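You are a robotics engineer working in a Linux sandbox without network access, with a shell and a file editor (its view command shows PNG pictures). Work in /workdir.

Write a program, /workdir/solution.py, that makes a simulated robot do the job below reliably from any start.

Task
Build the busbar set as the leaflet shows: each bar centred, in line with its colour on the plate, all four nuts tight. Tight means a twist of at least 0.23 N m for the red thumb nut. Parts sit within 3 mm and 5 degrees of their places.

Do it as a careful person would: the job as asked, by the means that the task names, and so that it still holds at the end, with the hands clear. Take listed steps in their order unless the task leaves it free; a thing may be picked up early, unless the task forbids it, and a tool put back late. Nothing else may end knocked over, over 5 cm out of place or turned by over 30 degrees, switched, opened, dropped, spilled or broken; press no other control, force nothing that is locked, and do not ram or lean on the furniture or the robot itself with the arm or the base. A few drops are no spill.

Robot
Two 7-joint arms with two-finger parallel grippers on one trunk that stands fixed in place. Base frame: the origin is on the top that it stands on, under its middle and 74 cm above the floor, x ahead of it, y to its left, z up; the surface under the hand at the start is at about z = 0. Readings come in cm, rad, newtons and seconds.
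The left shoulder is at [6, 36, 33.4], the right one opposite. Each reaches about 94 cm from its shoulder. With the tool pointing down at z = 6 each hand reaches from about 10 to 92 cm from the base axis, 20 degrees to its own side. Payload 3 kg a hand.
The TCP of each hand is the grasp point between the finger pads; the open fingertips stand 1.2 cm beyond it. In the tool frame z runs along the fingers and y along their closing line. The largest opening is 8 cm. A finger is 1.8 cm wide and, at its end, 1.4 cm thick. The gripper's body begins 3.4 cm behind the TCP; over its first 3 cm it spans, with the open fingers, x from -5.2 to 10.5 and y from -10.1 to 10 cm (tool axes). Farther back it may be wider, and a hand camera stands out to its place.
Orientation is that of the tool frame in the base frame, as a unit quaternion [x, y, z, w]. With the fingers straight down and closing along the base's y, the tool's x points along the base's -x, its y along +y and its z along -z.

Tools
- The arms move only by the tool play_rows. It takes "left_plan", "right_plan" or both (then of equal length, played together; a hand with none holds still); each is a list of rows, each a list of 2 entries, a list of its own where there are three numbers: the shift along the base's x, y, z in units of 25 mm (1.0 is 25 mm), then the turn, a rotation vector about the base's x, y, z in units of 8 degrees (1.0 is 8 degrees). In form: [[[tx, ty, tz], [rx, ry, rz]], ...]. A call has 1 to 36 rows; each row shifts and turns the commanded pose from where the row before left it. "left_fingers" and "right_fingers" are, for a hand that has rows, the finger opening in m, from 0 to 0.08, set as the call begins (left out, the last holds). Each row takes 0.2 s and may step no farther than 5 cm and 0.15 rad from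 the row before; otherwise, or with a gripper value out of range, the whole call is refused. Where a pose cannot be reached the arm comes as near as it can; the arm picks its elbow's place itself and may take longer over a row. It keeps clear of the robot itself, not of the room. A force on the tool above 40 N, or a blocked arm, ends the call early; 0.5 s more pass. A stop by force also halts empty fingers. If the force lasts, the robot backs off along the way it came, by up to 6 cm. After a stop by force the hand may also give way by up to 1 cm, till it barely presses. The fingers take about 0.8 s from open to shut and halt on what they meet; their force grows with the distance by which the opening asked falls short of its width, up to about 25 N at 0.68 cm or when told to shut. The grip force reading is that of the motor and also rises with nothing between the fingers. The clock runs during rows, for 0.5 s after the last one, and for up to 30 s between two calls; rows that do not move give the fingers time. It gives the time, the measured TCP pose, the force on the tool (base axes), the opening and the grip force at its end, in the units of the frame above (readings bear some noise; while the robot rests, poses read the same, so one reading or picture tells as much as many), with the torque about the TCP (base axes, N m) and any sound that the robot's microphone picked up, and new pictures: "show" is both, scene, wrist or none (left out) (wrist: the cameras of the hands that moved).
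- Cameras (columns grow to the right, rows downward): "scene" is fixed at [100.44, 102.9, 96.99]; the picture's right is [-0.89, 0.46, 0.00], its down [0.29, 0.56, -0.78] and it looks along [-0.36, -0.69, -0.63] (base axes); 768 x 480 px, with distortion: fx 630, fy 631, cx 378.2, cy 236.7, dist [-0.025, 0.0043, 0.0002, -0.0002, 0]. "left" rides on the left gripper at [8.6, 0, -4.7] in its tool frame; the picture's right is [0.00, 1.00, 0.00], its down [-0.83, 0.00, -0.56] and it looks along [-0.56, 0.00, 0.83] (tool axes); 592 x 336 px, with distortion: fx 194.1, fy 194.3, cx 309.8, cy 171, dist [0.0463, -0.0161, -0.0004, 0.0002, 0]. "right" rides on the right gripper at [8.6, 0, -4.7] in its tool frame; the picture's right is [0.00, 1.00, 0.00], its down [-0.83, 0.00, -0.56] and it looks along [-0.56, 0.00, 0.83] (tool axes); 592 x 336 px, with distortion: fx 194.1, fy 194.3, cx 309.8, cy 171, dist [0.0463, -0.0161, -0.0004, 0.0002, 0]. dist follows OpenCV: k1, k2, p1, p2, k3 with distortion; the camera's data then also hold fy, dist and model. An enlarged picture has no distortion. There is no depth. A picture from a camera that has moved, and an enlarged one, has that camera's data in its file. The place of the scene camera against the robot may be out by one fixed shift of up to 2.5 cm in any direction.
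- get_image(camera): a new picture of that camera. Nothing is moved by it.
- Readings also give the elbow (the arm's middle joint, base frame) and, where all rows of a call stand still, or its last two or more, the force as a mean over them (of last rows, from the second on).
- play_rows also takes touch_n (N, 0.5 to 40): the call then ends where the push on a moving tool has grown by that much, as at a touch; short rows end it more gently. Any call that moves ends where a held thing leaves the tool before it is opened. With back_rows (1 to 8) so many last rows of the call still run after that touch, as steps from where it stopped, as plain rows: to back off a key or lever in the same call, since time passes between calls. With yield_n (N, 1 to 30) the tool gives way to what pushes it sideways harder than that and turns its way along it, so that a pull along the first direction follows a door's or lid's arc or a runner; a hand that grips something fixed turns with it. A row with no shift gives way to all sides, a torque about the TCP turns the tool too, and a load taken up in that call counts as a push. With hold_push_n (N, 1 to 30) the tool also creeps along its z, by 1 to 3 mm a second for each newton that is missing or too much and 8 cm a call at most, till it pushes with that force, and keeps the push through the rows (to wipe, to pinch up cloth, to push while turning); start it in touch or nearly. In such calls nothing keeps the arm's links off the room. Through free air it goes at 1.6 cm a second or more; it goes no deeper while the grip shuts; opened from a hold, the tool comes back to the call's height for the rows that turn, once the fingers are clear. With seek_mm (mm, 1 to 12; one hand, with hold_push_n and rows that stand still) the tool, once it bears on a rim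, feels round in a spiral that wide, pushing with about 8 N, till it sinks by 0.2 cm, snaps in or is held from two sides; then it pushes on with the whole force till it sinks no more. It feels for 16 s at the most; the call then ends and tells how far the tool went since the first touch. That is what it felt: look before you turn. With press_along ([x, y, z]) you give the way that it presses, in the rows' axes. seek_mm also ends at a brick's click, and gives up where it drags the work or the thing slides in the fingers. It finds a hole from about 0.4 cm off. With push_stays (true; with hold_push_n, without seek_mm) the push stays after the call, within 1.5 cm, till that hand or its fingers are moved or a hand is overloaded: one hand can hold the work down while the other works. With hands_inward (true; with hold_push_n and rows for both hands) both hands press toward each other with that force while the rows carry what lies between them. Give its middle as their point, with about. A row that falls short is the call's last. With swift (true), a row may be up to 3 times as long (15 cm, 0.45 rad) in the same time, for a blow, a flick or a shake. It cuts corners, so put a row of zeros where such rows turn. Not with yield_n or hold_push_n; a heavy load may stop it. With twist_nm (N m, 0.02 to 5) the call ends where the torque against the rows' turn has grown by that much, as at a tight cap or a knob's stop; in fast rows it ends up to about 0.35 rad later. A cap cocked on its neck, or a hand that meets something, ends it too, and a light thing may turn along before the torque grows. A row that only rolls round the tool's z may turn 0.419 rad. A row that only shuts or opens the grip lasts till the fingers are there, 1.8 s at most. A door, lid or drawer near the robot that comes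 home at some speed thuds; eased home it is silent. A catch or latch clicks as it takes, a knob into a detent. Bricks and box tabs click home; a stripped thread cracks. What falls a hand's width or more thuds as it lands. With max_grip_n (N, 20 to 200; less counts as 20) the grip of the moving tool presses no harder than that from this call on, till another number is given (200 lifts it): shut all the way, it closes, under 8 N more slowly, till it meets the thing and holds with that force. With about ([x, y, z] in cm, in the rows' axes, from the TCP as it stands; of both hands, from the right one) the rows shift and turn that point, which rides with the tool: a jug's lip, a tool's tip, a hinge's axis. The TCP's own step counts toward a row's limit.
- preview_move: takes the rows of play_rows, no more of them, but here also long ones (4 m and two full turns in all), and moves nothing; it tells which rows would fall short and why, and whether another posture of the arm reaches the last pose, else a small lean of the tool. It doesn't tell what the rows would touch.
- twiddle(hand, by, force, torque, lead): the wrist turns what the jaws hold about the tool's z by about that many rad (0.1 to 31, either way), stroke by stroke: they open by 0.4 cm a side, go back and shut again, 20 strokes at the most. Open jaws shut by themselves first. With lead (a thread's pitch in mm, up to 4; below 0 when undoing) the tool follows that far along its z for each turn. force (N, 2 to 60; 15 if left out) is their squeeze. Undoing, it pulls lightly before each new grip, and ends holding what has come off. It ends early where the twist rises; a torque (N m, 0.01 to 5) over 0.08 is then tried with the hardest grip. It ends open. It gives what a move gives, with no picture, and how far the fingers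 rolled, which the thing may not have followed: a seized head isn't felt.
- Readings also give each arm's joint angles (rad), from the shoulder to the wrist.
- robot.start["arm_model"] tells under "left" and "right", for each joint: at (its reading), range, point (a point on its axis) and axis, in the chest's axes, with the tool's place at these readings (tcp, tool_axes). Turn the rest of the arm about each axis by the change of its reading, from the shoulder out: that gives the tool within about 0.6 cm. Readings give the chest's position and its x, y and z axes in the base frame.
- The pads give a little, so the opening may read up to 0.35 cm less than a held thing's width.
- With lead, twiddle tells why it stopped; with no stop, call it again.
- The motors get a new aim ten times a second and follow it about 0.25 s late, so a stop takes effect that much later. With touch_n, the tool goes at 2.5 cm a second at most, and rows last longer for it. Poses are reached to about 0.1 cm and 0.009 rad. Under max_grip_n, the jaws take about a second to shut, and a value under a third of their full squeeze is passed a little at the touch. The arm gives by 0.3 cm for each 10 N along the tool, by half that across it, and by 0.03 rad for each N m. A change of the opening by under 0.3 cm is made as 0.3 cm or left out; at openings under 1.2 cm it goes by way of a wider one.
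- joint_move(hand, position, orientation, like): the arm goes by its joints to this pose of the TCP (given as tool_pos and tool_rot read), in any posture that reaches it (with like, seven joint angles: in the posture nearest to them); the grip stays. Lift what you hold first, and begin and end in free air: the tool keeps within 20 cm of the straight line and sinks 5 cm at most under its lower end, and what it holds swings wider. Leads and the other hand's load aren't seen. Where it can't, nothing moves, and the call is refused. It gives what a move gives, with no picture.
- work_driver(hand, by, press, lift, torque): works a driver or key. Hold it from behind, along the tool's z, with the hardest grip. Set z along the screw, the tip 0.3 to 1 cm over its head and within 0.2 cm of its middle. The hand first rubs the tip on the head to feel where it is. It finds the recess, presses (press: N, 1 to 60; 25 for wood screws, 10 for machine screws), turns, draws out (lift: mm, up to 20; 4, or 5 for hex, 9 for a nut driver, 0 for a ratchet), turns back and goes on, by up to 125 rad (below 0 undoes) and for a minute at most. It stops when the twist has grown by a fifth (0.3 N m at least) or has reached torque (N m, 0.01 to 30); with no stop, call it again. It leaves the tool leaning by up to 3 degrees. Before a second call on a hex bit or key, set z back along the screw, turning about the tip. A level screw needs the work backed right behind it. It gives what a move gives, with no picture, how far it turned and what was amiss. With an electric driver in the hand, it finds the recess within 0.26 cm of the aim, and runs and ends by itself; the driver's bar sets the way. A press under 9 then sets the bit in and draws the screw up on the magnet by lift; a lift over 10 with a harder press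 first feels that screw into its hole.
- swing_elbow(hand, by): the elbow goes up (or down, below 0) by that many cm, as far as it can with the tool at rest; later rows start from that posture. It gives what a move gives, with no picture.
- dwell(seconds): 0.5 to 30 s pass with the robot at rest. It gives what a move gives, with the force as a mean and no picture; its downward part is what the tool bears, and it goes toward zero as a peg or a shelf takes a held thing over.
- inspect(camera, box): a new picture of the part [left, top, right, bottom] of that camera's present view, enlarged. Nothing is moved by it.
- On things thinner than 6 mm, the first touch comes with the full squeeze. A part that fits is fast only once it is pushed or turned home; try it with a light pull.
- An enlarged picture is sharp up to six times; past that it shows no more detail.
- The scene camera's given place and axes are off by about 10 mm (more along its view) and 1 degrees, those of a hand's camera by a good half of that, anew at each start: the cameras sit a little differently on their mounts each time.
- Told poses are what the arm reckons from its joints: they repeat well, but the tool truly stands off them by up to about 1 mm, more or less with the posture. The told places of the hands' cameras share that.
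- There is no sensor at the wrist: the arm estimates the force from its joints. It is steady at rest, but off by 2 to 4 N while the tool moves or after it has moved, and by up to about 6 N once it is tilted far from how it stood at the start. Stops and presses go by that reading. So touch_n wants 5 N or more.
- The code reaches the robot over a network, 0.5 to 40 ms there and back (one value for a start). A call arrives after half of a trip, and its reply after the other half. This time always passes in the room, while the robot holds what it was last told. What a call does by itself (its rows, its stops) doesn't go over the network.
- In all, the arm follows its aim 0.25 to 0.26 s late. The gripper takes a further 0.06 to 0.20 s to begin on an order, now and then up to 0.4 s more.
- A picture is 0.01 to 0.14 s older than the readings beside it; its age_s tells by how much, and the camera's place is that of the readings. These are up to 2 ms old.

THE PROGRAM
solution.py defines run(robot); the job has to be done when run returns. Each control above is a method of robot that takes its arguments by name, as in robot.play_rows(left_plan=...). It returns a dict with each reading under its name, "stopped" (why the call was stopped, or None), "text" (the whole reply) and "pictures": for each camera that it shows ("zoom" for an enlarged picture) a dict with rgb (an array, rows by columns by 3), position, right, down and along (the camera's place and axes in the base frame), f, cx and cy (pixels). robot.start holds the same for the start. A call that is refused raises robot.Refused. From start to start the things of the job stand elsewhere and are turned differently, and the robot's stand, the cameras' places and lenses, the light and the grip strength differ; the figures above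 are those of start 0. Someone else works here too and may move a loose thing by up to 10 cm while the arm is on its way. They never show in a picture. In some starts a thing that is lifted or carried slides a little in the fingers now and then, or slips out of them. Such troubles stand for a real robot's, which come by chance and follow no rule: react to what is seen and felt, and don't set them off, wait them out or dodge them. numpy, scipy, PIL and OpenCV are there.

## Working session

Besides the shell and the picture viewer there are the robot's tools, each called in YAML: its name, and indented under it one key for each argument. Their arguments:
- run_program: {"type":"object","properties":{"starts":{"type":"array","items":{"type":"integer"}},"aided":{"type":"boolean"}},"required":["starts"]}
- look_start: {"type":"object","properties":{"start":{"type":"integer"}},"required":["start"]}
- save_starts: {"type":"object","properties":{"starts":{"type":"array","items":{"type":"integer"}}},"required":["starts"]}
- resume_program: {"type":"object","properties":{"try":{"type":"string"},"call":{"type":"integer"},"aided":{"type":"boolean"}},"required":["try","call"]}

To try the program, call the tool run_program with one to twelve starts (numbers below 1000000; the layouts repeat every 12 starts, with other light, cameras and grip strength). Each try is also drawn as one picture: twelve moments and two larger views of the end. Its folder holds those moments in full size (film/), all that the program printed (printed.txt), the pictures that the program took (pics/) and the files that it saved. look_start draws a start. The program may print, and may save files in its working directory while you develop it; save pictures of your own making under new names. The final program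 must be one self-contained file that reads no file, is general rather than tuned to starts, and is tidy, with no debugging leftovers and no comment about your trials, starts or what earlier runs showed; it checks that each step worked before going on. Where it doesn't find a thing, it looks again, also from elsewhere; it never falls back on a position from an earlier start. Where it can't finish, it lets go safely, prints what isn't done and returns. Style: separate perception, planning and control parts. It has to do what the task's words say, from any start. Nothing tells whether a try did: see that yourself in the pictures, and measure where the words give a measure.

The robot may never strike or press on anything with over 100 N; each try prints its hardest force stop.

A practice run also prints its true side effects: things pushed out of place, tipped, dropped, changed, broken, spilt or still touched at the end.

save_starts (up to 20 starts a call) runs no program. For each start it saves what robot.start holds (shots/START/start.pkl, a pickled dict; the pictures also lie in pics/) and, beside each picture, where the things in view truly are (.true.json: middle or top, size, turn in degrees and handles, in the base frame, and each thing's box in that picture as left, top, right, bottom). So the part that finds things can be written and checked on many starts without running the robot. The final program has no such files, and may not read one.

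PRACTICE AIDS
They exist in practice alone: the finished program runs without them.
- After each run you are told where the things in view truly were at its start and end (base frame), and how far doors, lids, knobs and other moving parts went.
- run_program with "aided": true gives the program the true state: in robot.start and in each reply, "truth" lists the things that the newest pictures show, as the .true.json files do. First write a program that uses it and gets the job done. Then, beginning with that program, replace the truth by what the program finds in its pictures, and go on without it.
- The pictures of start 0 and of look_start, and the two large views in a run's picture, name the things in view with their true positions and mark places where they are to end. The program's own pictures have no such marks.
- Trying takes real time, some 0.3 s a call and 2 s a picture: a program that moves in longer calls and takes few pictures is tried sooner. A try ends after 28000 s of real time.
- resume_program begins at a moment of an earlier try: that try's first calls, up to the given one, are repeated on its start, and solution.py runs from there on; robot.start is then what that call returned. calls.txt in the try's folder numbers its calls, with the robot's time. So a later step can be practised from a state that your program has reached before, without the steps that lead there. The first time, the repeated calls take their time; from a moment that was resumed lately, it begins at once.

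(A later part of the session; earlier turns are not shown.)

View /workdir/runs/042_start30/film.png

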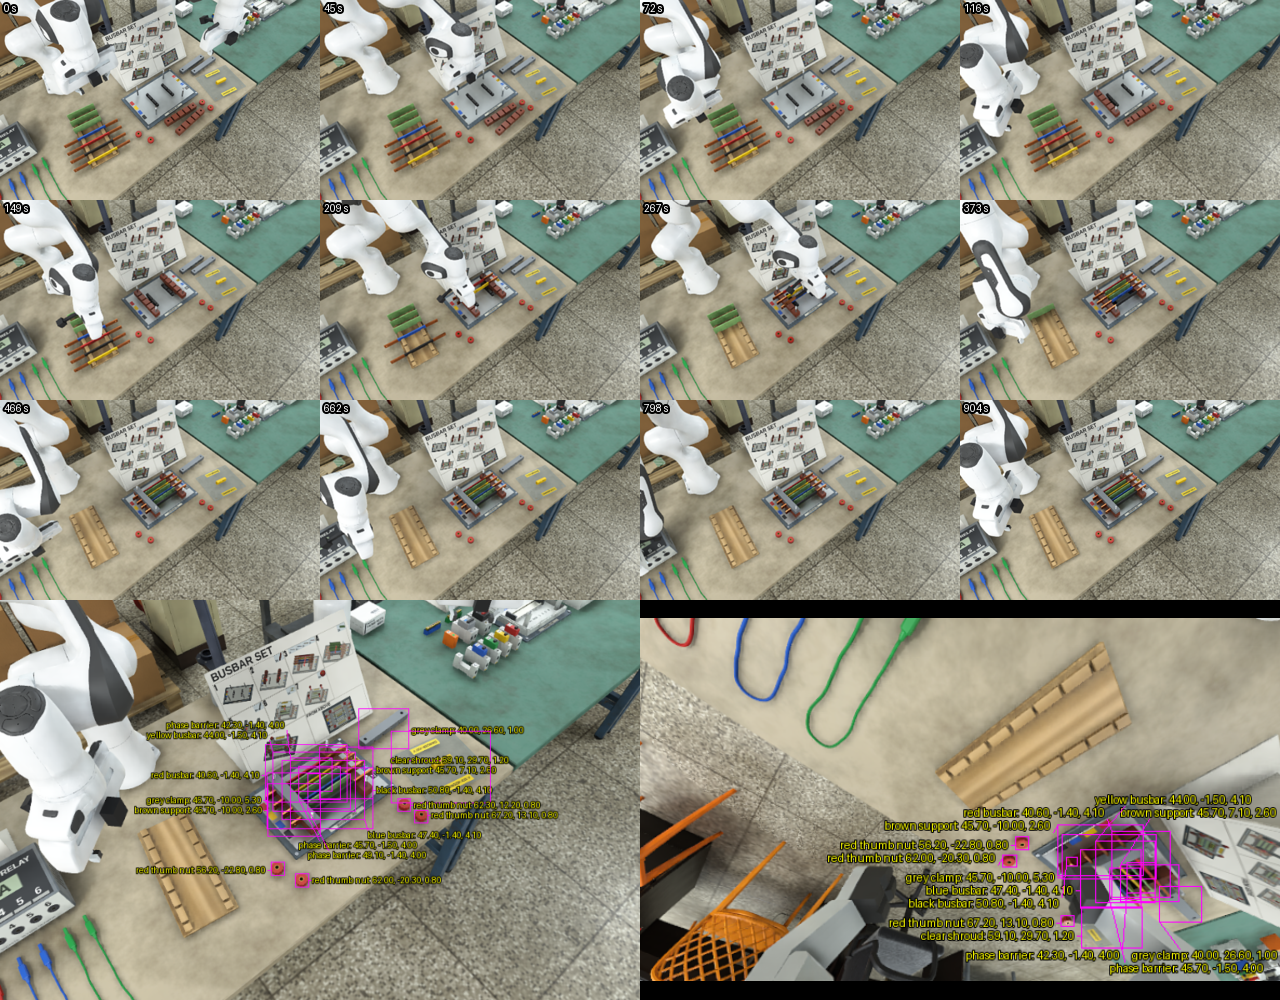

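```bash
cd /workdir && cat src/e_job.py
```

```text
# ======================================================================================
# The job
# ======================================================================================

class Trouble(Exception):
    """A step did not work."""


class Job:
    """Keeps track of where things are, and fills the jig's seats one by one."""

    def __init__(self, robot):
        self.arms = [Arm(robot, "left"), Arm(robot, "right")]
        self.jigs = {}              # the jig's pose as each arm reckons it
        self.leaflet = None
        self.loose, self.rack = [], []          # parts
        self.steps, self.built = [], []         # seats
        self.active = self.arms[0]              # the arm that worked last
        self.held = None                        # a grasp
        self.doubts = []                        # what could not be put right

    # ---- Knowing where things are ----

    def fixed(self, arm):
        jig = self.jigs[arm.side]
        return [Part(JIG, jig, 1), Part(LEAFLET, self.leaflet, 1)] \
            + [Part(seat.shape, jig @ seat.pose, 1) for seat in self.built]

    def go(self, arm, goal, opening=None):
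        """Takes an arm across the table, with the other one out of its way."""
        self.park(self.other(arm))
        self.active = arm
        return self.travel(arm, goal, opening)

    def other(self, arm):
        return self.arms[arm is self.arms[0]]

    def park(self, arm):
        if not arm.is_at(PARKS[arm.side]) and self.travel(arm, PARKS[arm.side]):
            arm.unwind()

    def travel(self, arm, goal, opening=None):
        def follow(end):
            if arm.posture is not PLAIN:
                return arm.move(*plan_route(arm.pose, end, arm.posture.height - 0.5, None), opening=opening)
            height = CARRY + self.held.hold[2, 3] if self.held and self.held.arm is arm else TRANSIT
            return arm.move(*plan_route(arm.pose, end, height, self.leaflet), opening=opening)

        wanted = arm.posture_for(goal)
        for posture in (PLAIN, wanted):
            if arm.posture not in (posture, wanted):
                if not (follow(arm.gate(arm.posture)) and arm.change_posture(posture)):
                    return False
        return follow(goal) and arm.is_at(goal)

    def survey(self):
        """Finds the jig, calibrates both cameras on it, and looks over the table."""
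        jig = self.first_sight(self.arms[0])
        for arm in self.arms:
            views = self.calibrate(arm, jig)
            jig = self.jigs[arm.side]
            if self.leaflet is None:
                self.steps = plan_steps(lane_colours(views[0], jig))
                self.leaflet = self.sight_leaflet(arm, jig)
            self.look_over(arm, LOOKOUTS[0], list(GRIPS))
        self.rack = plan_rack(self.loose)

    def first_sight(self, arm):
        for y, yaw in ((0, 0), (-12, -20), (14, 0), (0, -60)):
            self.go(arm, downward((50, y, 26), yaw, 20))
            fit = find_jig(arm.look(), (45, y))
            if fit and merit(fit) > 0.45:
                return pose((*fit.pose[:2, 3], PLATE_HEIGHT), heading(fit.pose))
        raise Trouble("the jig was not found")

    def calibrate(self, arm, jig):
        """Looks at the jig from several sides, which tells how the camera sits on its mount."""
        sightings, views = [], []
        for y, yaw in ((-8, 0), (8, 0), (2, -90), (0, -165), (-4, -45), (0, -130), (3, 20)):
            self.go(arm, downward(jig[:3, 3] + (0, arm.sign * y, 17), arm.sign * yaw))
            view = arm.look()
            p = search(view, JIG, jig, spread((2, 2, 1.2), (0, 0, 2)), spread([0.4] * 3, [1] * 3))
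            fit = refine([view], JIG, p, spread((2, 2, 1), (2, 2, 10)), reaches=(5, 4, 3, 2, 2))
            if fit.quality > 0.65:
                sightings.append((view.told, inverse(view.camera) @ fit.pose))
                views.append(view)
            if len(views) >= 4:
                mount, where, miss = solve_mount(sightings, jig)
                if miss < 2.5:
                    for view in views:
                        view.camera = view.told @ mount
                    arm.mount, arm.balance, self.jigs[arm.side] = mount, plate_balance(views[0], where), where
                    return views
        raise Trouble(f"the {arm.side} camera's pictures of the jig do not agree")

    def sight_leaflet(self, arm, jig):
        for y, tilt in ((0, -10), (8, -20), (-8, -20)):
            self.go(arm, downward(jig[:3, 3] + (0, y, 19), -arm.sign * 165, tilt))
            fit = find_leaflet(arm.look(), jig)
            if fit.quality > 0.65:
                return fit.pose
        raise Trouble("the leaflet was not found")

    def note(self, arm, view, shape, middle, radius):
        """Adds the parts of this shape that a picture shows to the loose ones, and returns them."""
        fixed = self.fixed(arm)
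        fits = locate(view, shape, stock_rest(shape), middle, radius, bulk_of(fixed), 3 if radius < 20 else 7)
        parts = consistent([Part(shape, fit.pose, merit(fit)) for fit in fits
                            if merit(fit) > (0.3 if shape is NUT else 0.55)], fixed)
        self.loose = consistent(self.loose + parts, fixed)
        return parts

    def look_over(self, arm, lookouts, shapes):
        for lookout in lookouts[arm.side]:
            self.go(arm, lookout, opening=8)
            view = arm.look()
            for shape in shapes:
                self.note(arm, view, shape, lookout[:2, 3], 28)

    def search_round(self, shape, point):
        """Seeks a part that may lie any way, and adds it to the loose ones if a closer look bears it out."""
        arm = self.arms[int(point[1] < -3)]
        known = self.fixed(arm) + self.loose
        surroundings = solids_of(known), [part.pose for part in known if part.shape is shape]

        def look_round(middle, points=None):
            return [arm.look(points) for view in plan_views(arm, middle) if self.go(arm, view, opening=8)]

        def parts_in(views, middle, radius):
            return [Part(shape, righted(shape, fit.pose), merit(fit))
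                    for fit in locate_fallen(views, shape, np.array(middle[:2]), radius, *surroundings)
                    if merit(fit) > 0.4 and -0.1 < (fit.pose @ shape.middle)[2, 3] < CARRY]

        wide = look_round(point)
        for guess in parts_in(wide, point, 22)[:3]:
            close = look_round(centre_of(guess), corners(shape, guess.pose, 2))
            for part in parts_in(close + wide * (shape is not NUT), centre_of(guess), 6)[:1]:
                if part.merit > 0.65:
                    self.loose.append(part)
                    return

    def others(self, part):
        return [other for other in self.loose
                if other.shape is not part.shape or np.linalg.norm(centre_of(other) - centre_of(part)) > 0.8]

    def obstacles(self, part):
        return bulk_of(self.fixed(self.active) + self.rack + COLUMNS + self.others(part))

    def searches(self, shape):
        """Looks for parts of this shape ever more widely, pausing after each look."""
        yield
        for lookouts in LOOKOUTS:
            for arm in (self.active, self.other(self.active)):
                yield self.look_over(arm, lookouts, [shape])
        for point in DISTRICTS:
            yield self.search_round(shape, point)

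    def find(self, seat):
        """The grasp of a loose part for this seat; one that has fallen comes first."""
        def appeal(grasp):
            way = gap(grasp.part.pose, self.jigs[grasp.arm.side] @ seat.pose)[0]
            return (grasp.room + min(grasp.part.merit, 0.75) + (grasp.room > 0 and not is_at_rest(grasp.part))
                    - 0.02 * abs(grasp.hold[0, 3]) - 0.015 * way * (seat.shape is NUT))

        for _ in self.searches(seat.shape):
            grasps = [plan_grasp(self.arms, part, self.obstacles(part))
                      for part in self.loose if part.shape is seat.shape]
            if grasps:
                return max(grasps, key=appeal)
        raise Trouble(f"no {seat.shape.name} was found")

    # ---- Taking a part ----

    def follow(self, grasp):
        """Looks down on a part that someone may have moved, and plans its grasp anew."""
        arm, part = grasp.arm, grasp.part
        self.go(arm, overview(arm, tool_of(grasp)), opening=8)
        self.loose = self.others(part)
        seen = self.note(arm, arm.look(), part.shape, part.pose[:2, 3], 13)
        if not seen:
            raise Trouble(f"the {part.shape.name} is not where it was seen")
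        part = min(seen, key=lambda p: gap(p.pose, grasp.part.pose)[0])
        return plan_grasp([arm], part, self.obstacles(part))

    def aim(self, grasp, blockers):
        """The grasp as a close picture corrects it; None if the part does not lie there that way."""
        shape, p = grasp.part.shape, grasp.part.pose
        view = grasp.arm.look(corners(shape, p, 1.5))
        fit = fit_lying(view, shape, p, 0.8, blockers)
        if fit.quality < 0.6 or fit.colour < 0.25 or gap(fit.pose, p)[0] > 0.6 \
                or true_roll([view], shape, fit.pose, blockers):
            return None
        return grasp._replace(part=grasp.part._replace(pose=fit.pose))

    def approach(self, grasp):
        """Brings the open fingers over the part."""
        for _ in range(4 if is_at_rest(grasp.part) else 1):
            if is_at_rest(grasp.part):
                grasp = self.follow(grasp)
            tool = tool_of(grasp)
            if not self.go(grasp.arm, backed(tool, max(2.0, 7.2 - tool[2, 3])), opening=grasp.opening):
                raise Trouble(f"the hand did not get over the {grasp.part.shape.name}")
            aimed = self.aim(grasp, solids_of(self.fixed(grasp.arm) + self.others(grasp.part)))
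            if aimed:
                return aimed
        self.loose = self.others(grasp.part)
        raise Trouble(f"the {grasp.part.shape.name} is not where it was seen")

    def take(self, grasp):
        """Goes down on the part and shuts the fingers; on a flat one as deep as its ground lets them."""
        arm, shape, tool = grasp.arm, grasp.part.shape, tool_of(grasp)
        flat = roll_of(grasp.hold) and shape.thin
        self.loose = self.others(grasp.part)

        def above():
            return -(inverse(tool) @ arm.pose)[2, 3]

        arm.move(backed(tool, above()))
        arm.feel(backed(arm.pose, -above() - 0.6 * flat), force=7, step=0.4 if is_at_rest(grasp.part) else 0.2)
        if above() > (0.45 if flat else 0.2):
            arm.withdraw(3)
            raise Trouble(f"the fingers met something on their way to the {shape.name}")
        arm.set_fingers(0)
        if abs(arm.opening - grip_width(shape, grasp.hold)) > 0.4 or arm.opening < EMPTY:
            arm.set_fingers(grasp.opening)
            arm.withdraw(3)
            raise Trouble(f"the fingers missed the {shape.name}")
        self.held = grasp._replace(hold=grasp.hold @ pose((inverse(tool) @ arm.pose)[:3, 3] * (1, 0, 1)))

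    def hand_over(self):
        """Passes a part that is held from the wrong side to the other hand."""
        giver, shape = self.held.arm, self.held.part.shape
        meeting, hold = plan_handover(giver, shape, self.held.hold)
        self.bring(meeting)
        part = Part(shape, self.look_at_held()[1] @ pose(yaw=180), 1)
        grasp = Grasp(self.other(giver), part, hold, grip_width(shape, hold) + 1.8)
        if not (self.travel(grasp.arm, backed(tool_of(grasp), 15), grasp.opening)
                and grasp.arm.move(backed(tool_of(grasp), 3), step=1.5)):
            raise Trouble(f"the other hand did not get to the {shape.name}")
        self.take(self.aim(grasp, placed_boxes(hand_boxes(giver.opening), giver.pose)) or grasp)
        giver.set_fingers(giver.opening + 2)
        giver.withdraw(15)

    def check_grip(self):
        if self.held.arm.opening < EMPTY:
            raise Trouble(f"the {self.held.part.shape.name} has slipped out of the fingers")

    def bring(self, goal):
        """Carries the held part to this pose."""
        self.check_grip()
        arrived = self.go(self.held.arm, goal @ self.held.hold)
        self.check_grip()
        if not arrived:
            raise Trouble(f"the hand was held up on its way with the {self.held.part.shape.name}")

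    def look_at_held(self):
        """Measures how the part sits in the fingers; returns the picture and the part's pose."""
        arm, shape = self.held.arm, self.held.part.shape
        self.check_grip()
        view = arm.look(corners(shape, arm.pose @ inverse(self.held.hold), 1.5) if shape is NUT else None)
        fit = fit_held(view, shape, arm.pose, self.held.hold)
        if fit.quality < 0.5:
            raise Trouble(f"the {shape.name} does not sit in the fingers as it should")
        self.held = self.held._replace(hold=inverse(fit.pose) @ arm.pose)
        return view, fit.pose

    # ---- Putting it in its seat ----

    def sight_jig(self, arm, view, part, doubt):
        blockers = placed_boxes(solids_of(self.fixed(arm)[2:] + [part]), np.eye(4), 0.08)
        return refine([view], JIG, self.jigs[arm.side], spread((1, 1, 0.4), (1, 1, 3)) * doubt, blockers).pose

    def align(self, place, height):
        """Holds the part exactly over a place on the jig; returns that place as the camera saw it."""
        arm, shape = self.held.arm, self.held.part.shape
        ends = np.array([(-1, 0, 0), (1, 0, 0)]) * (0 if shape is NUT else STUD_Y)
        for _ in range(2):
            view, p = self.look_at_held()
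            goal = self.sight_jig(arm, view, Part(shape, p, 1), 0.01 if shape is NUT else 0.05) @ place
            if np.abs(carry(inverse(goal) @ p, ends) - ends)[:, :2].max() < 0.06:
                break
            arm.move(raised(goal, height) @ self.held.hold)
        return goal

    def insert(self, seat):
        """Lowers the held part into its seat. A thin one may bear early, having slid in the fingers unseen."""
        arm, jig = self.held.arm, self.jigs[self.held.arm.side]
        place = seat.pose @ plan_turn(arm, seat.shape, jig @ seat.pose, self.held.hold,
                                      placed_boxes(LEAFLET.bulk, self.leaflet))
        height = seat.entry + 0.6 - seat.pose[2, 3]
        self.bring(raised(jig @ place, CARRY - (jig @ place)[2, 3]))
        self.look_at_held()
        for slack in (0.65, 1.05, 1.45) if seat.shape.thin else (0.25,) * 3:
            arm.feel(raised(jig @ place, height) @ self.held.hold)
            goal = self.align(place, height)
            level = (goal @ self.held.hold)[2, 3]
            arm.lower(level - (0.3 if seat.shape is NUT else 0.1))
            for _ in range(2):
                if arm.pose[2, 3] > level + 0.25 and arm.opening > EMPTY:
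                    arm.seek(0.4 if seat.shape is NUT else 0.2)
            self.check_grip()
            if arm.pose[2, 3] < level + slack:
                return
            arm.rise(level + height + 0.3 - arm.pose[2, 3], step=1.0)
        raise Trouble(f"the {seat.shape.name} does not go into its seat")

    def release(self):
        arm, grip = self.held.arm, GRIPS[self.held.part.shape]
        arm.set_fingers(grip.width + grip.spare)
        self.held = None
        arm.rise(3, step=1.0)

    def measure(self, arm, seat):
        """Where pictures from above show the part against its seat; None if it is not near there.
        A thin part is seen broadside, with each of its ends enlarged."""
        shape, jig = seat.shape, self.jigs[arm.side]
        self.go(arm, overview(arm, jig @ downward(seat.pose[:3, 3], 0) if shape.thin else arm.pose), opening=8)
        view = arm.look()
        jig = self.sight_jig(arm, view, Part(shape, jig @ seat.pose, 1), 0.1)
        neighbours = [Part(other.shape, jig @ other.pose, 1) for other in self.built if other is not seat]
        blockers = placed_boxes(solids_of(neighbours), np.eye(4), -0.05)
        if shape.thin:
            ends = [arm.look(carry(jig @ seat.pose, [shape.size * (end, 0, 1)])) for end in (-0.5, 0.5)]
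            fit = fit_slotted(view, ends, shape, jig @ seat.pose, blockers)
        else:
            fit = fit_seated(view, shape, jig @ seat.pose, blockers)
        return inverse(jig @ seat.pose) @ fit.pose if fit.quality > 0.5 and fit.colour > 0.25 else None

    def nudge(self, arm, seat, along):
        """Slides a barrier, or a bar by its end, along its slots to the middle."""
        grip, goal = GRIPS[seat.shape], self.jigs[arm.side] @ seat.pose
        hold = downward(grip.height * Z, 0)
        spot = goal @ pose((along + 11.4 * arm.sign * (seat.shape is not BARRIER)) * X)
        grasp = Grasp(arm, Part(seat.shape, spot @ plan_turn(arm, seat.shape, spot, hold, []), 1), hold,
                      grip.width + grip.spare)
        self.go(arm, backed(tool_of(grasp), 3), opening=grasp.opening)
        self.take(grasp)
        arm.move(pose(0.1 * Z - along * goal[:3, 0]) @ arm.pose)
        self.release()

    def confirm(self, arm, seat):
        for last in (False, False, True):
            offset = self.measure(arm, seat)
            if offset is None or np.linalg.norm(offset[1:3, 3]) > 0.3 or gap(offset, np.eye(4))[1] > 3:
                break
            if seat.shape.thin and abs(offset[0, 3]) > 0.15 and not last:
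                self.nudge(arm, seat, offset[0, 3])
            elif abs(offset[0, 3]) < 0.25:
                print(f"{seat.name}: {10 * np.linalg.norm(offset[:3, 3]):.1f} mm from its place")
                return
        raise Trouble(f"the {seat.name} is not in its place")

    def review(self):
        """Centres the bars and barriers again, which later work may have shifted."""
        for seat in self.built:
            try:
                if seat.shape.thin:
                    self.confirm(self.active, seat)
            except Trouble as trouble:
                self.doubts.append(str(trouble))

    # ---- The nuts ----

    def sight_nut(self, arm, seat):
        """The nut between the open fingers: its height over the plate, and the angle of its ribs."""
        jig = self.jigs[arm.side]
        p = raised(jig @ seat.pose, arm.pose[2, 3] - GRIPS[NUT].height - (jig @ seat.pose)[2, 3])
        view = arm.look(corners(NUT, p, 1.5))
        p = search(view, NUT, p, spread((0.1, 0.1, 0.9), (0, 0, 0)), spread([0.1] * 3, [1] * 3))
        fit = refine([view], NUT, p, spread((0.04, 0.04, 1), (1, 1, 0.01)), prior=jig @ seat.pose)
        if fit.quality < 0.5:
            raise Trouble(f"{seat.name} is not on its stud")
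        return (inverse(jig) @ fit.pose)[2, 3], rib_angle(view, fit.pose)

    def run_down(self, seat):
        """Screws the held nut down to just above the shroud: one that bears alone would tilt its clamp."""
        arm = self.held.arm
        height = self.sight_nut(arm, seat)[0]
        if height > THREAD_TOP + 0.3:
            raise Trouble(f"{seat.name} has not sunk onto its thread")
        self.held, left = None, (THREAD_TOP - NUT_SEAT - 0.1) / THREAD_PITCH * 360
        for _ in range(8):
            left -= arm.screw(left)
            if left < 60:
                height = self.sight_nut(arm, seat)[0]
                if height < NUT_SEAT + 0.35:
                    break
                left = (height - NUT_SEAT - 0.2) / THREAD_PITCH * 360
        arm.rise(3)
        if arm.is_wound():
            self.park(arm)
        if height > NUT_SEAT + 0.5:
            raise Trouble(f"{seat.name} has not run down its stud")

    def tighten(self, seat, limit):
        """Turns a nut stroke by stroke, up to the limit or till it is tight and stands against the
        fingers. Returns the torque that it bore last, and whether it has turned."""
        arm = self.arms[int(seat.pose[1, 3] < 0)]
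        goal, hold = self.jigs[arm.side] @ pose((*seat.pose[:2, 3], NUT_SEAT)), downward(GRIPS[NUT].height * Z, 0)
        tool = goal @ plan_turn(arm, NUT, goal, hold, []) @ pose(yaw=-STROKE / 2) @ hold
        self.go(arm, raised(tool, 2), opening=4.5)
        arm.lower(tool[2, 3], step=0.5)
        angle, idle, turned = self.sight_nut(arm, seat)[1], [], []
        for _ in range(10):
            idle += [arm.roll(-STROKE / 7) for _ in range(7)]
            arm.set_fingers(0)
            torques, bore = [0.0, 0.0], 0.0
            while len(torques) < 16 and bore < limit:
                torques.append(arm.roll(STROKE / 14) - np.mean(idle))
                bore = np.mean(sorted(torques)[-3:])
            grip = arm.reply[arm.side + "_finger_force"]  # DEBUG
            arm.set_fingers(4.5)
            arm.move(tool)
            before, angle = angle, self.sight_nut(arm, seat)[1]
            turned.append(abs(wrap(before - angle - 3, 360 / RIBS)) > 6)
            DEBUG("   ", seat.name, np.round(torques[2:], 2), round(np.mean(idle), 2), round(bore, 2), grip, round((before - angle + 3) % 30 - 3, 1), np.round(idle[-7:], 2))
            if bore > limit or (bore > TIGHT and not turned[-1]):
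                break
        arm.rise(3)
        return bore, any(turned)

    def tighten_all(self):
        """Snugs the nuts crosswise, then goes round till none of them turns any more."""
        nuts = [seat for seat in self.built if seat.shape is NUT]
        for seat in nuts:
            self.tighten(seat, SNUG)
        for _ in range(5):
            torques, turned = zip(*[self.tighten(seat, AMPLE) for seat in nuts])
            if not any(turned):
                break
        for seat, torque in zip(nuts, torques):
            print(f"{seat.name}: bears {torque:.2f} N m")
            if torque < TIGHT:
                self.doubts.append(f"{seat.name} may not be tight")

    # ---- The whole job, and getting over mishaps ----

    def fill(self, seat, grasp):
        self.make_room(grasp)
        self.take(self.approach(grasp))
        self.held.arm.rise(2.5, step=0.8)
        while roll_of(self.held.hold):
            if is_on_rim(self.held):
                raise Trouble("the nut stood on its rim and has to be laid flat")
            self.hand_over()
        self.insert(seat)
        if seat.shape is NUT:
            self.run_down(seat)
        else:
            self.release()
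            self.confirm(self.active, seat)
        self.built.append(seat)

    def make_room(self, grasp):
        """Draws a part that lies too close to its neighbour aside with the shut fingertips."""
        arm, part = grasp.arm, grasp.part
        shift = plan_drag(grasp, self.obstacles(part))
        if shift is None:
            return
        tool = downward(centre_of(part) + FINGERTIP * Z, heading(tool_of(grasp) @ FLIP))
        self.go(arm, raised(tool, 4), opening=0)
        arm.lower(tool[2, 3] - 0.3)
        arm.drag(shift)
        arm.rise(3)
        self.loose = self.others(part)
        raise Trouble(f"the {part.shape.name} left the fingers no room and was drawn aside")

    def put_down(self):
        """Lays the held part on a free spot; a nut that is held by its rim's sides tips over flat."""
        arm, part = self.held.arm, self.held.part
        tool = plan_clearing(arm, part.shape, self.held.hold, 42 * is_on_rim(self.held), self.obstacles(part))
        self.go(arm, raised(tool, 8))
        arm.lower(tool[2, 3] - 0.3)
        self.held = None
        arm.set_fingers(arm.opening + 1.5)
        arm.rise(4, step=1.0)

    def let_go(self):
        if self.held and self.held.arm.opening > EMPTY:
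            self.put_down()
        self.held = None

    def recover(self, shape):
        """Frees the hand and finds out where the part lies now."""
        self.let_go()
        self.search_round(shape, self.active.pose[:2, 3])

    def build(self, step):
        """Fills the seats of one step, first those whose parts are easy to get at."""
        if step[0].shape is SHROUD:
            self.review()
        for _ in range(len(step) + MISHAPS):
            waiting = self.unbuilt(step)
            if not waiting:
                return
            for seat in waiting:
                grasp = self.find(seat)
                if grasp.room > 0:
                    break
            try:
                self.fill(seat, grasp)
            except Trouble as trouble:
                print(f"{seat.name}: {trouble}; trying again")
                self.recover(seat.shape)
        raise Trouble("too many mishaps in one step")

    def unbuilt(self, seats):
        return [seat for seat in seats if not any(seat is other for other in self.built)]

    def leave(self):
        """Lets go and takes both hands away from the work."""
        self.let_go()
        for arm in (self.active, self.other(self.active)):
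            self.park(arm)


def run(robot):
    job = Job(robot)
    try:
        job.survey()
        for step in job.steps:
            job.build(step)
        job.tighten_all()
        print("Built, but " + "; ".join(job.doubts) if job.doubts else "The busbar set is built.")
    except (Trouble, robot.Refused) as trouble:
        left = [seat.name for step in job.steps for seat in job.unbuilt(step)]
        print(f"Stopped: {trouble}. Not done: {', '.join(left + ['tightening the nuts']) if job.steps else 'all steps'}.")
    job.leave()
```

```bash
cd /workdir && cat tmp/lg.sh; grep -n "" runs/042_start30/log.txt | sed -n 1,50p | cut -c1-260
```

```text
#!/bin/bash
# tmp/lg.sh RUN from to : log between calls
awk -v a=$2 -v b=$3 '/^    #[0-9]+ t/{n=substr($1,2)+0} n>=a&&n<=b' /workdir/runs/$1/log.txt | grep -vE "${4:-^xxx}" | sed -E 's/ e\[[^]]*\]//; s/ d\[[^]]*\]//; s/ M\[[^]]*\]//; s/ t[0-9.]+ / /; s/ real [0-9]+//; s/ +/ /g; s/noise [0-9.]+ //' | cut -c1-170
1:        TRUTH brown support (66.4, 0.0, 1.3) -176.0 0
2:        TRUTH grey clamp (45.0, 31.0, 1.0) -179.0 0
3:        TRUTH brown support (60.7, -0.9, 1.3) 176.0 0
4:        TRUTH grey clamp (40.0, 26.6, 1.0) -177.0 0
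5:        TRUTH red busbar (46.6, -39.7, 1.8) 82.0 0
6:        TRUTH yellow busbar (54.9, -40.8, 1.8) 82.0 0
7:        TRUTH blue busbar (42.4, -39.2, 1.8) 82.0 0
8:        TRUTH black busbar (50.8, -40.3, 1.8) 82.0 0
9:        TRUTH phase barrier (38.3, -38.6, 3.1) 82.0 0
10:        TRUTH phase barrier (34.1, -38.1, 3.1) 82.0 0
11:        TRUTH phase barrier (30.0, -37.5, 3.1) 82.0 0
12:        TRUTH clear shroud (59.1, 29.7, 1.2) 79.0 0
13:        TRUTH red thumb nut (56.2, -22.8, 0.8) 65.0 0
14:        TRUTH red thumb nut (62.0, -20.3, 0.8) 69.0 0
15:        TRUTH red thumb nut (67.2, 13.1, 0.8) 97.0 0
16:        TRUTH red thumb nut (62.3, 12.2, 0.8) 101.0 0
17:    #0 t0.0 l (62.19,14.36,36.56|0.00,0.00,0.00) w8.01 F[0. 0. 0.] M[0. 0. 0.]   
18:    #0 t0.0 r (47.36,-31.63,36.13|0.23,0.11,0.11) w8.01 F[0. 0. 0.] M[0. 0. 0.]   
19:    #1 t2.1 r (44.99,-48.03,29.98|44.67,-0.04,0.11) w8.01 F[ 3.6  2.2 -0.8] M[-0.32  0.29  0.02]   
20:    #2 t3.3 r (45.00,-48.02,29.98|44.67,-0.04,0.11) w8.01 F[ 2.   1.  -0.5] M[-0.19  0.07 -0.01]   
21:    #3 t5.4 l (49.98,-0.02,25.98|0.14,20.04,0.14) w8.01 F[0.9 1.7 1.3] M[-0.08  0.03  0.13]   
22:    view 0 left f185 noise 1.4 first_sight
23:      fit jig (45.90,-1.96,1.82|-0.28,0.33,-0.34) q0.90 c0.84 s1.00 e[0.01 0.01 0.03] d[-0.03  0.04  0.22 -0.34  0.33 -0.28]
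24:      fit jig (45.89,-1.97,1.83|179.75,-0.32,0.40) q0.73 c0.86 s1.00 e[0.01 0.02 0.03] d[ 0.04 -0.03  0.23  0.4  -0.33 -0.25]
25:      fit jig (52.98,-5.03,2.94|102.30,-2.32,-0.67) q0.29 c0.33 s0.92 e[0.03 0.03 0.06] d[-0.01  0.06  0.44 -0.64 -2.33  1.29]
26:      fit jig (52.89,-4.92,2.82|-76.69,2.58,1.10) q0.27 c0.35 s0.93 e[0.03 0.03 0.06] d[-0.11 -0.12  0.32  1.05  2.61  2.29]
27:      fit jig (46.13,7.21,2.07|-0.36,3.63,-0.71) q0.34 c0.23 s0.94 e[0.02 0.02 0.05] d[ 0.08 -0.26  0.02 -0.74  3.62  1.  ]
28:      fit jig (46.03,7.86,1.90|179.82,-1.67,1.23) q0.34 c0.30 s0.98 e[0.02 0.03 0.06] d[ 0.04 -0.38 -0.15  1.24 -1.65  1.17]
29:    #5 t8.0 l (45.91,-9.95,18.34|-0.11,-0.46,-0.11) w8.01 F[-1.7  4.1  0.8] M[-0.3  -0.15  0.04]   
30:    view 1 left f185 noise 1.2 calibrate
31:      fit jig (45.80,-1.86,1.76|-0.52,0.19,-0.54) q0.91 c0.87 s0.94 e[0.01 0.01 0.02] d[ 0.03 -0.04  0.06 -0.54  0.19 -0.24]
32:    #7 t9.9 l (45.90,6.05,18.30|-0.23,0.23,-0.23) w8.01 F[-0.9 -0.1  0.8] M[-0.05 -0.04  0.03]   
33:    view 2 left f185 noise 0.9 calibrate
34:      fit jig (45.74,-1.81,1.85|-0.47,0.09,-0.47) q0.88 c0.64 s0.94 e[0.01 0.01 0.02] d[-0.02  0.01  0.15 -0.47  0.09 -0.19]
35:    #9 t13.5 l (45.95,0.05,18.29|-89.84,0.16,0.00) w8.01 F[-0.3  2.9  1.6] M[-0.32 -0.03 -0.01]   
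36:    view 3 left f185 noise 1.1 calibrate
37:      fit jig (45.31,-1.50,1.80|-0.43,0.46,-0.03) q0.92 c0.74 s0.82 e[0.01 0.01 0.02] d[-0.06  0.05  0.1  -0.03  0.46  0.18]
38:    #11 t16.7 l (45.85,-2.00,18.33|-164.94,-0.05,0.34) w8.01 F[-0.5  1.4  1. ] M[-0.02  0.04  0.05]   
39:    view 4 left f185 noise 1.1 calibrate
40:      fit jig (45.59,-1.07,1.82|-0.41,-0.20,0.39) q0.89 c0.88 s0.97 e[0.01 0.01 0.02] d[-0.05 -0.04 -0.02  0.39 -0.2  -0.13]
41:    #13 t18.3 l (45.69,-1.38,20.32|-165.11,-9.93,-0.14) w8.01 F[ 0.   0.9 -0.3] M[-0.08 -0.01  0.19]   
42:    view 5 left f185 noise 1.2 sight_leaflet
43:      fit leaflet (33.12,7.93,-0.11|88.33,-0.25,-0.04) q0.83 c0.00 s0.76 e[0.03 0.05 0.04] d[-0.01  0.02 -0.09 -0.01 -0.33 -0.11]
44:    #15 t24.0 l (60.07,9.98,20.97|0.15,22.15,0.15) w8.01 F[-1.1  0.7  0.6] M[-0.1  -0.18  0.19]   
45:    view 6 left f185 noise 1.1 look_over
46:      fit support (66.44,0.02,-0.03|94.14,0.03,-0.14) q0.87 c0.94 s1.00 e[0.04 0.03 0.07] d[-0.02  0.06 -0.03 -0.14  0.03 -0.19]
47:      fit support (60.70,-0.79,0.01|85.48,0.00,0.06) q0.83 c0.93 s1.00 e[0.03 0.02 0.06] d[-0.02 -0.    0.01  0.06  0.    0.48]
48:      fit support (61.18,4.84,-0.02|84.99,-0.02,0.07) q0.60 c0.83 s1.00 e[0.03 0.03 0.07] d[ 0.06  0.05 -0.02  0.07 -0.02  0.66]
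49:      fit support (66.13,3.57,0.07|94.14,0.10,-0.11) q0.59 c0.80 s1.00 e[0.04 0.04 0.07] d[ 0.23  0.04  0.07 -0.11  0.1   0.14]
50:      fit support (60.39,-4.72,0.05|85.63,0.07,0.03) q0.53 c0.69 s1.00 e[0.04 0.03 0.08] d[0.02 0.02 0.05 0.03 0.07 0.63]
```

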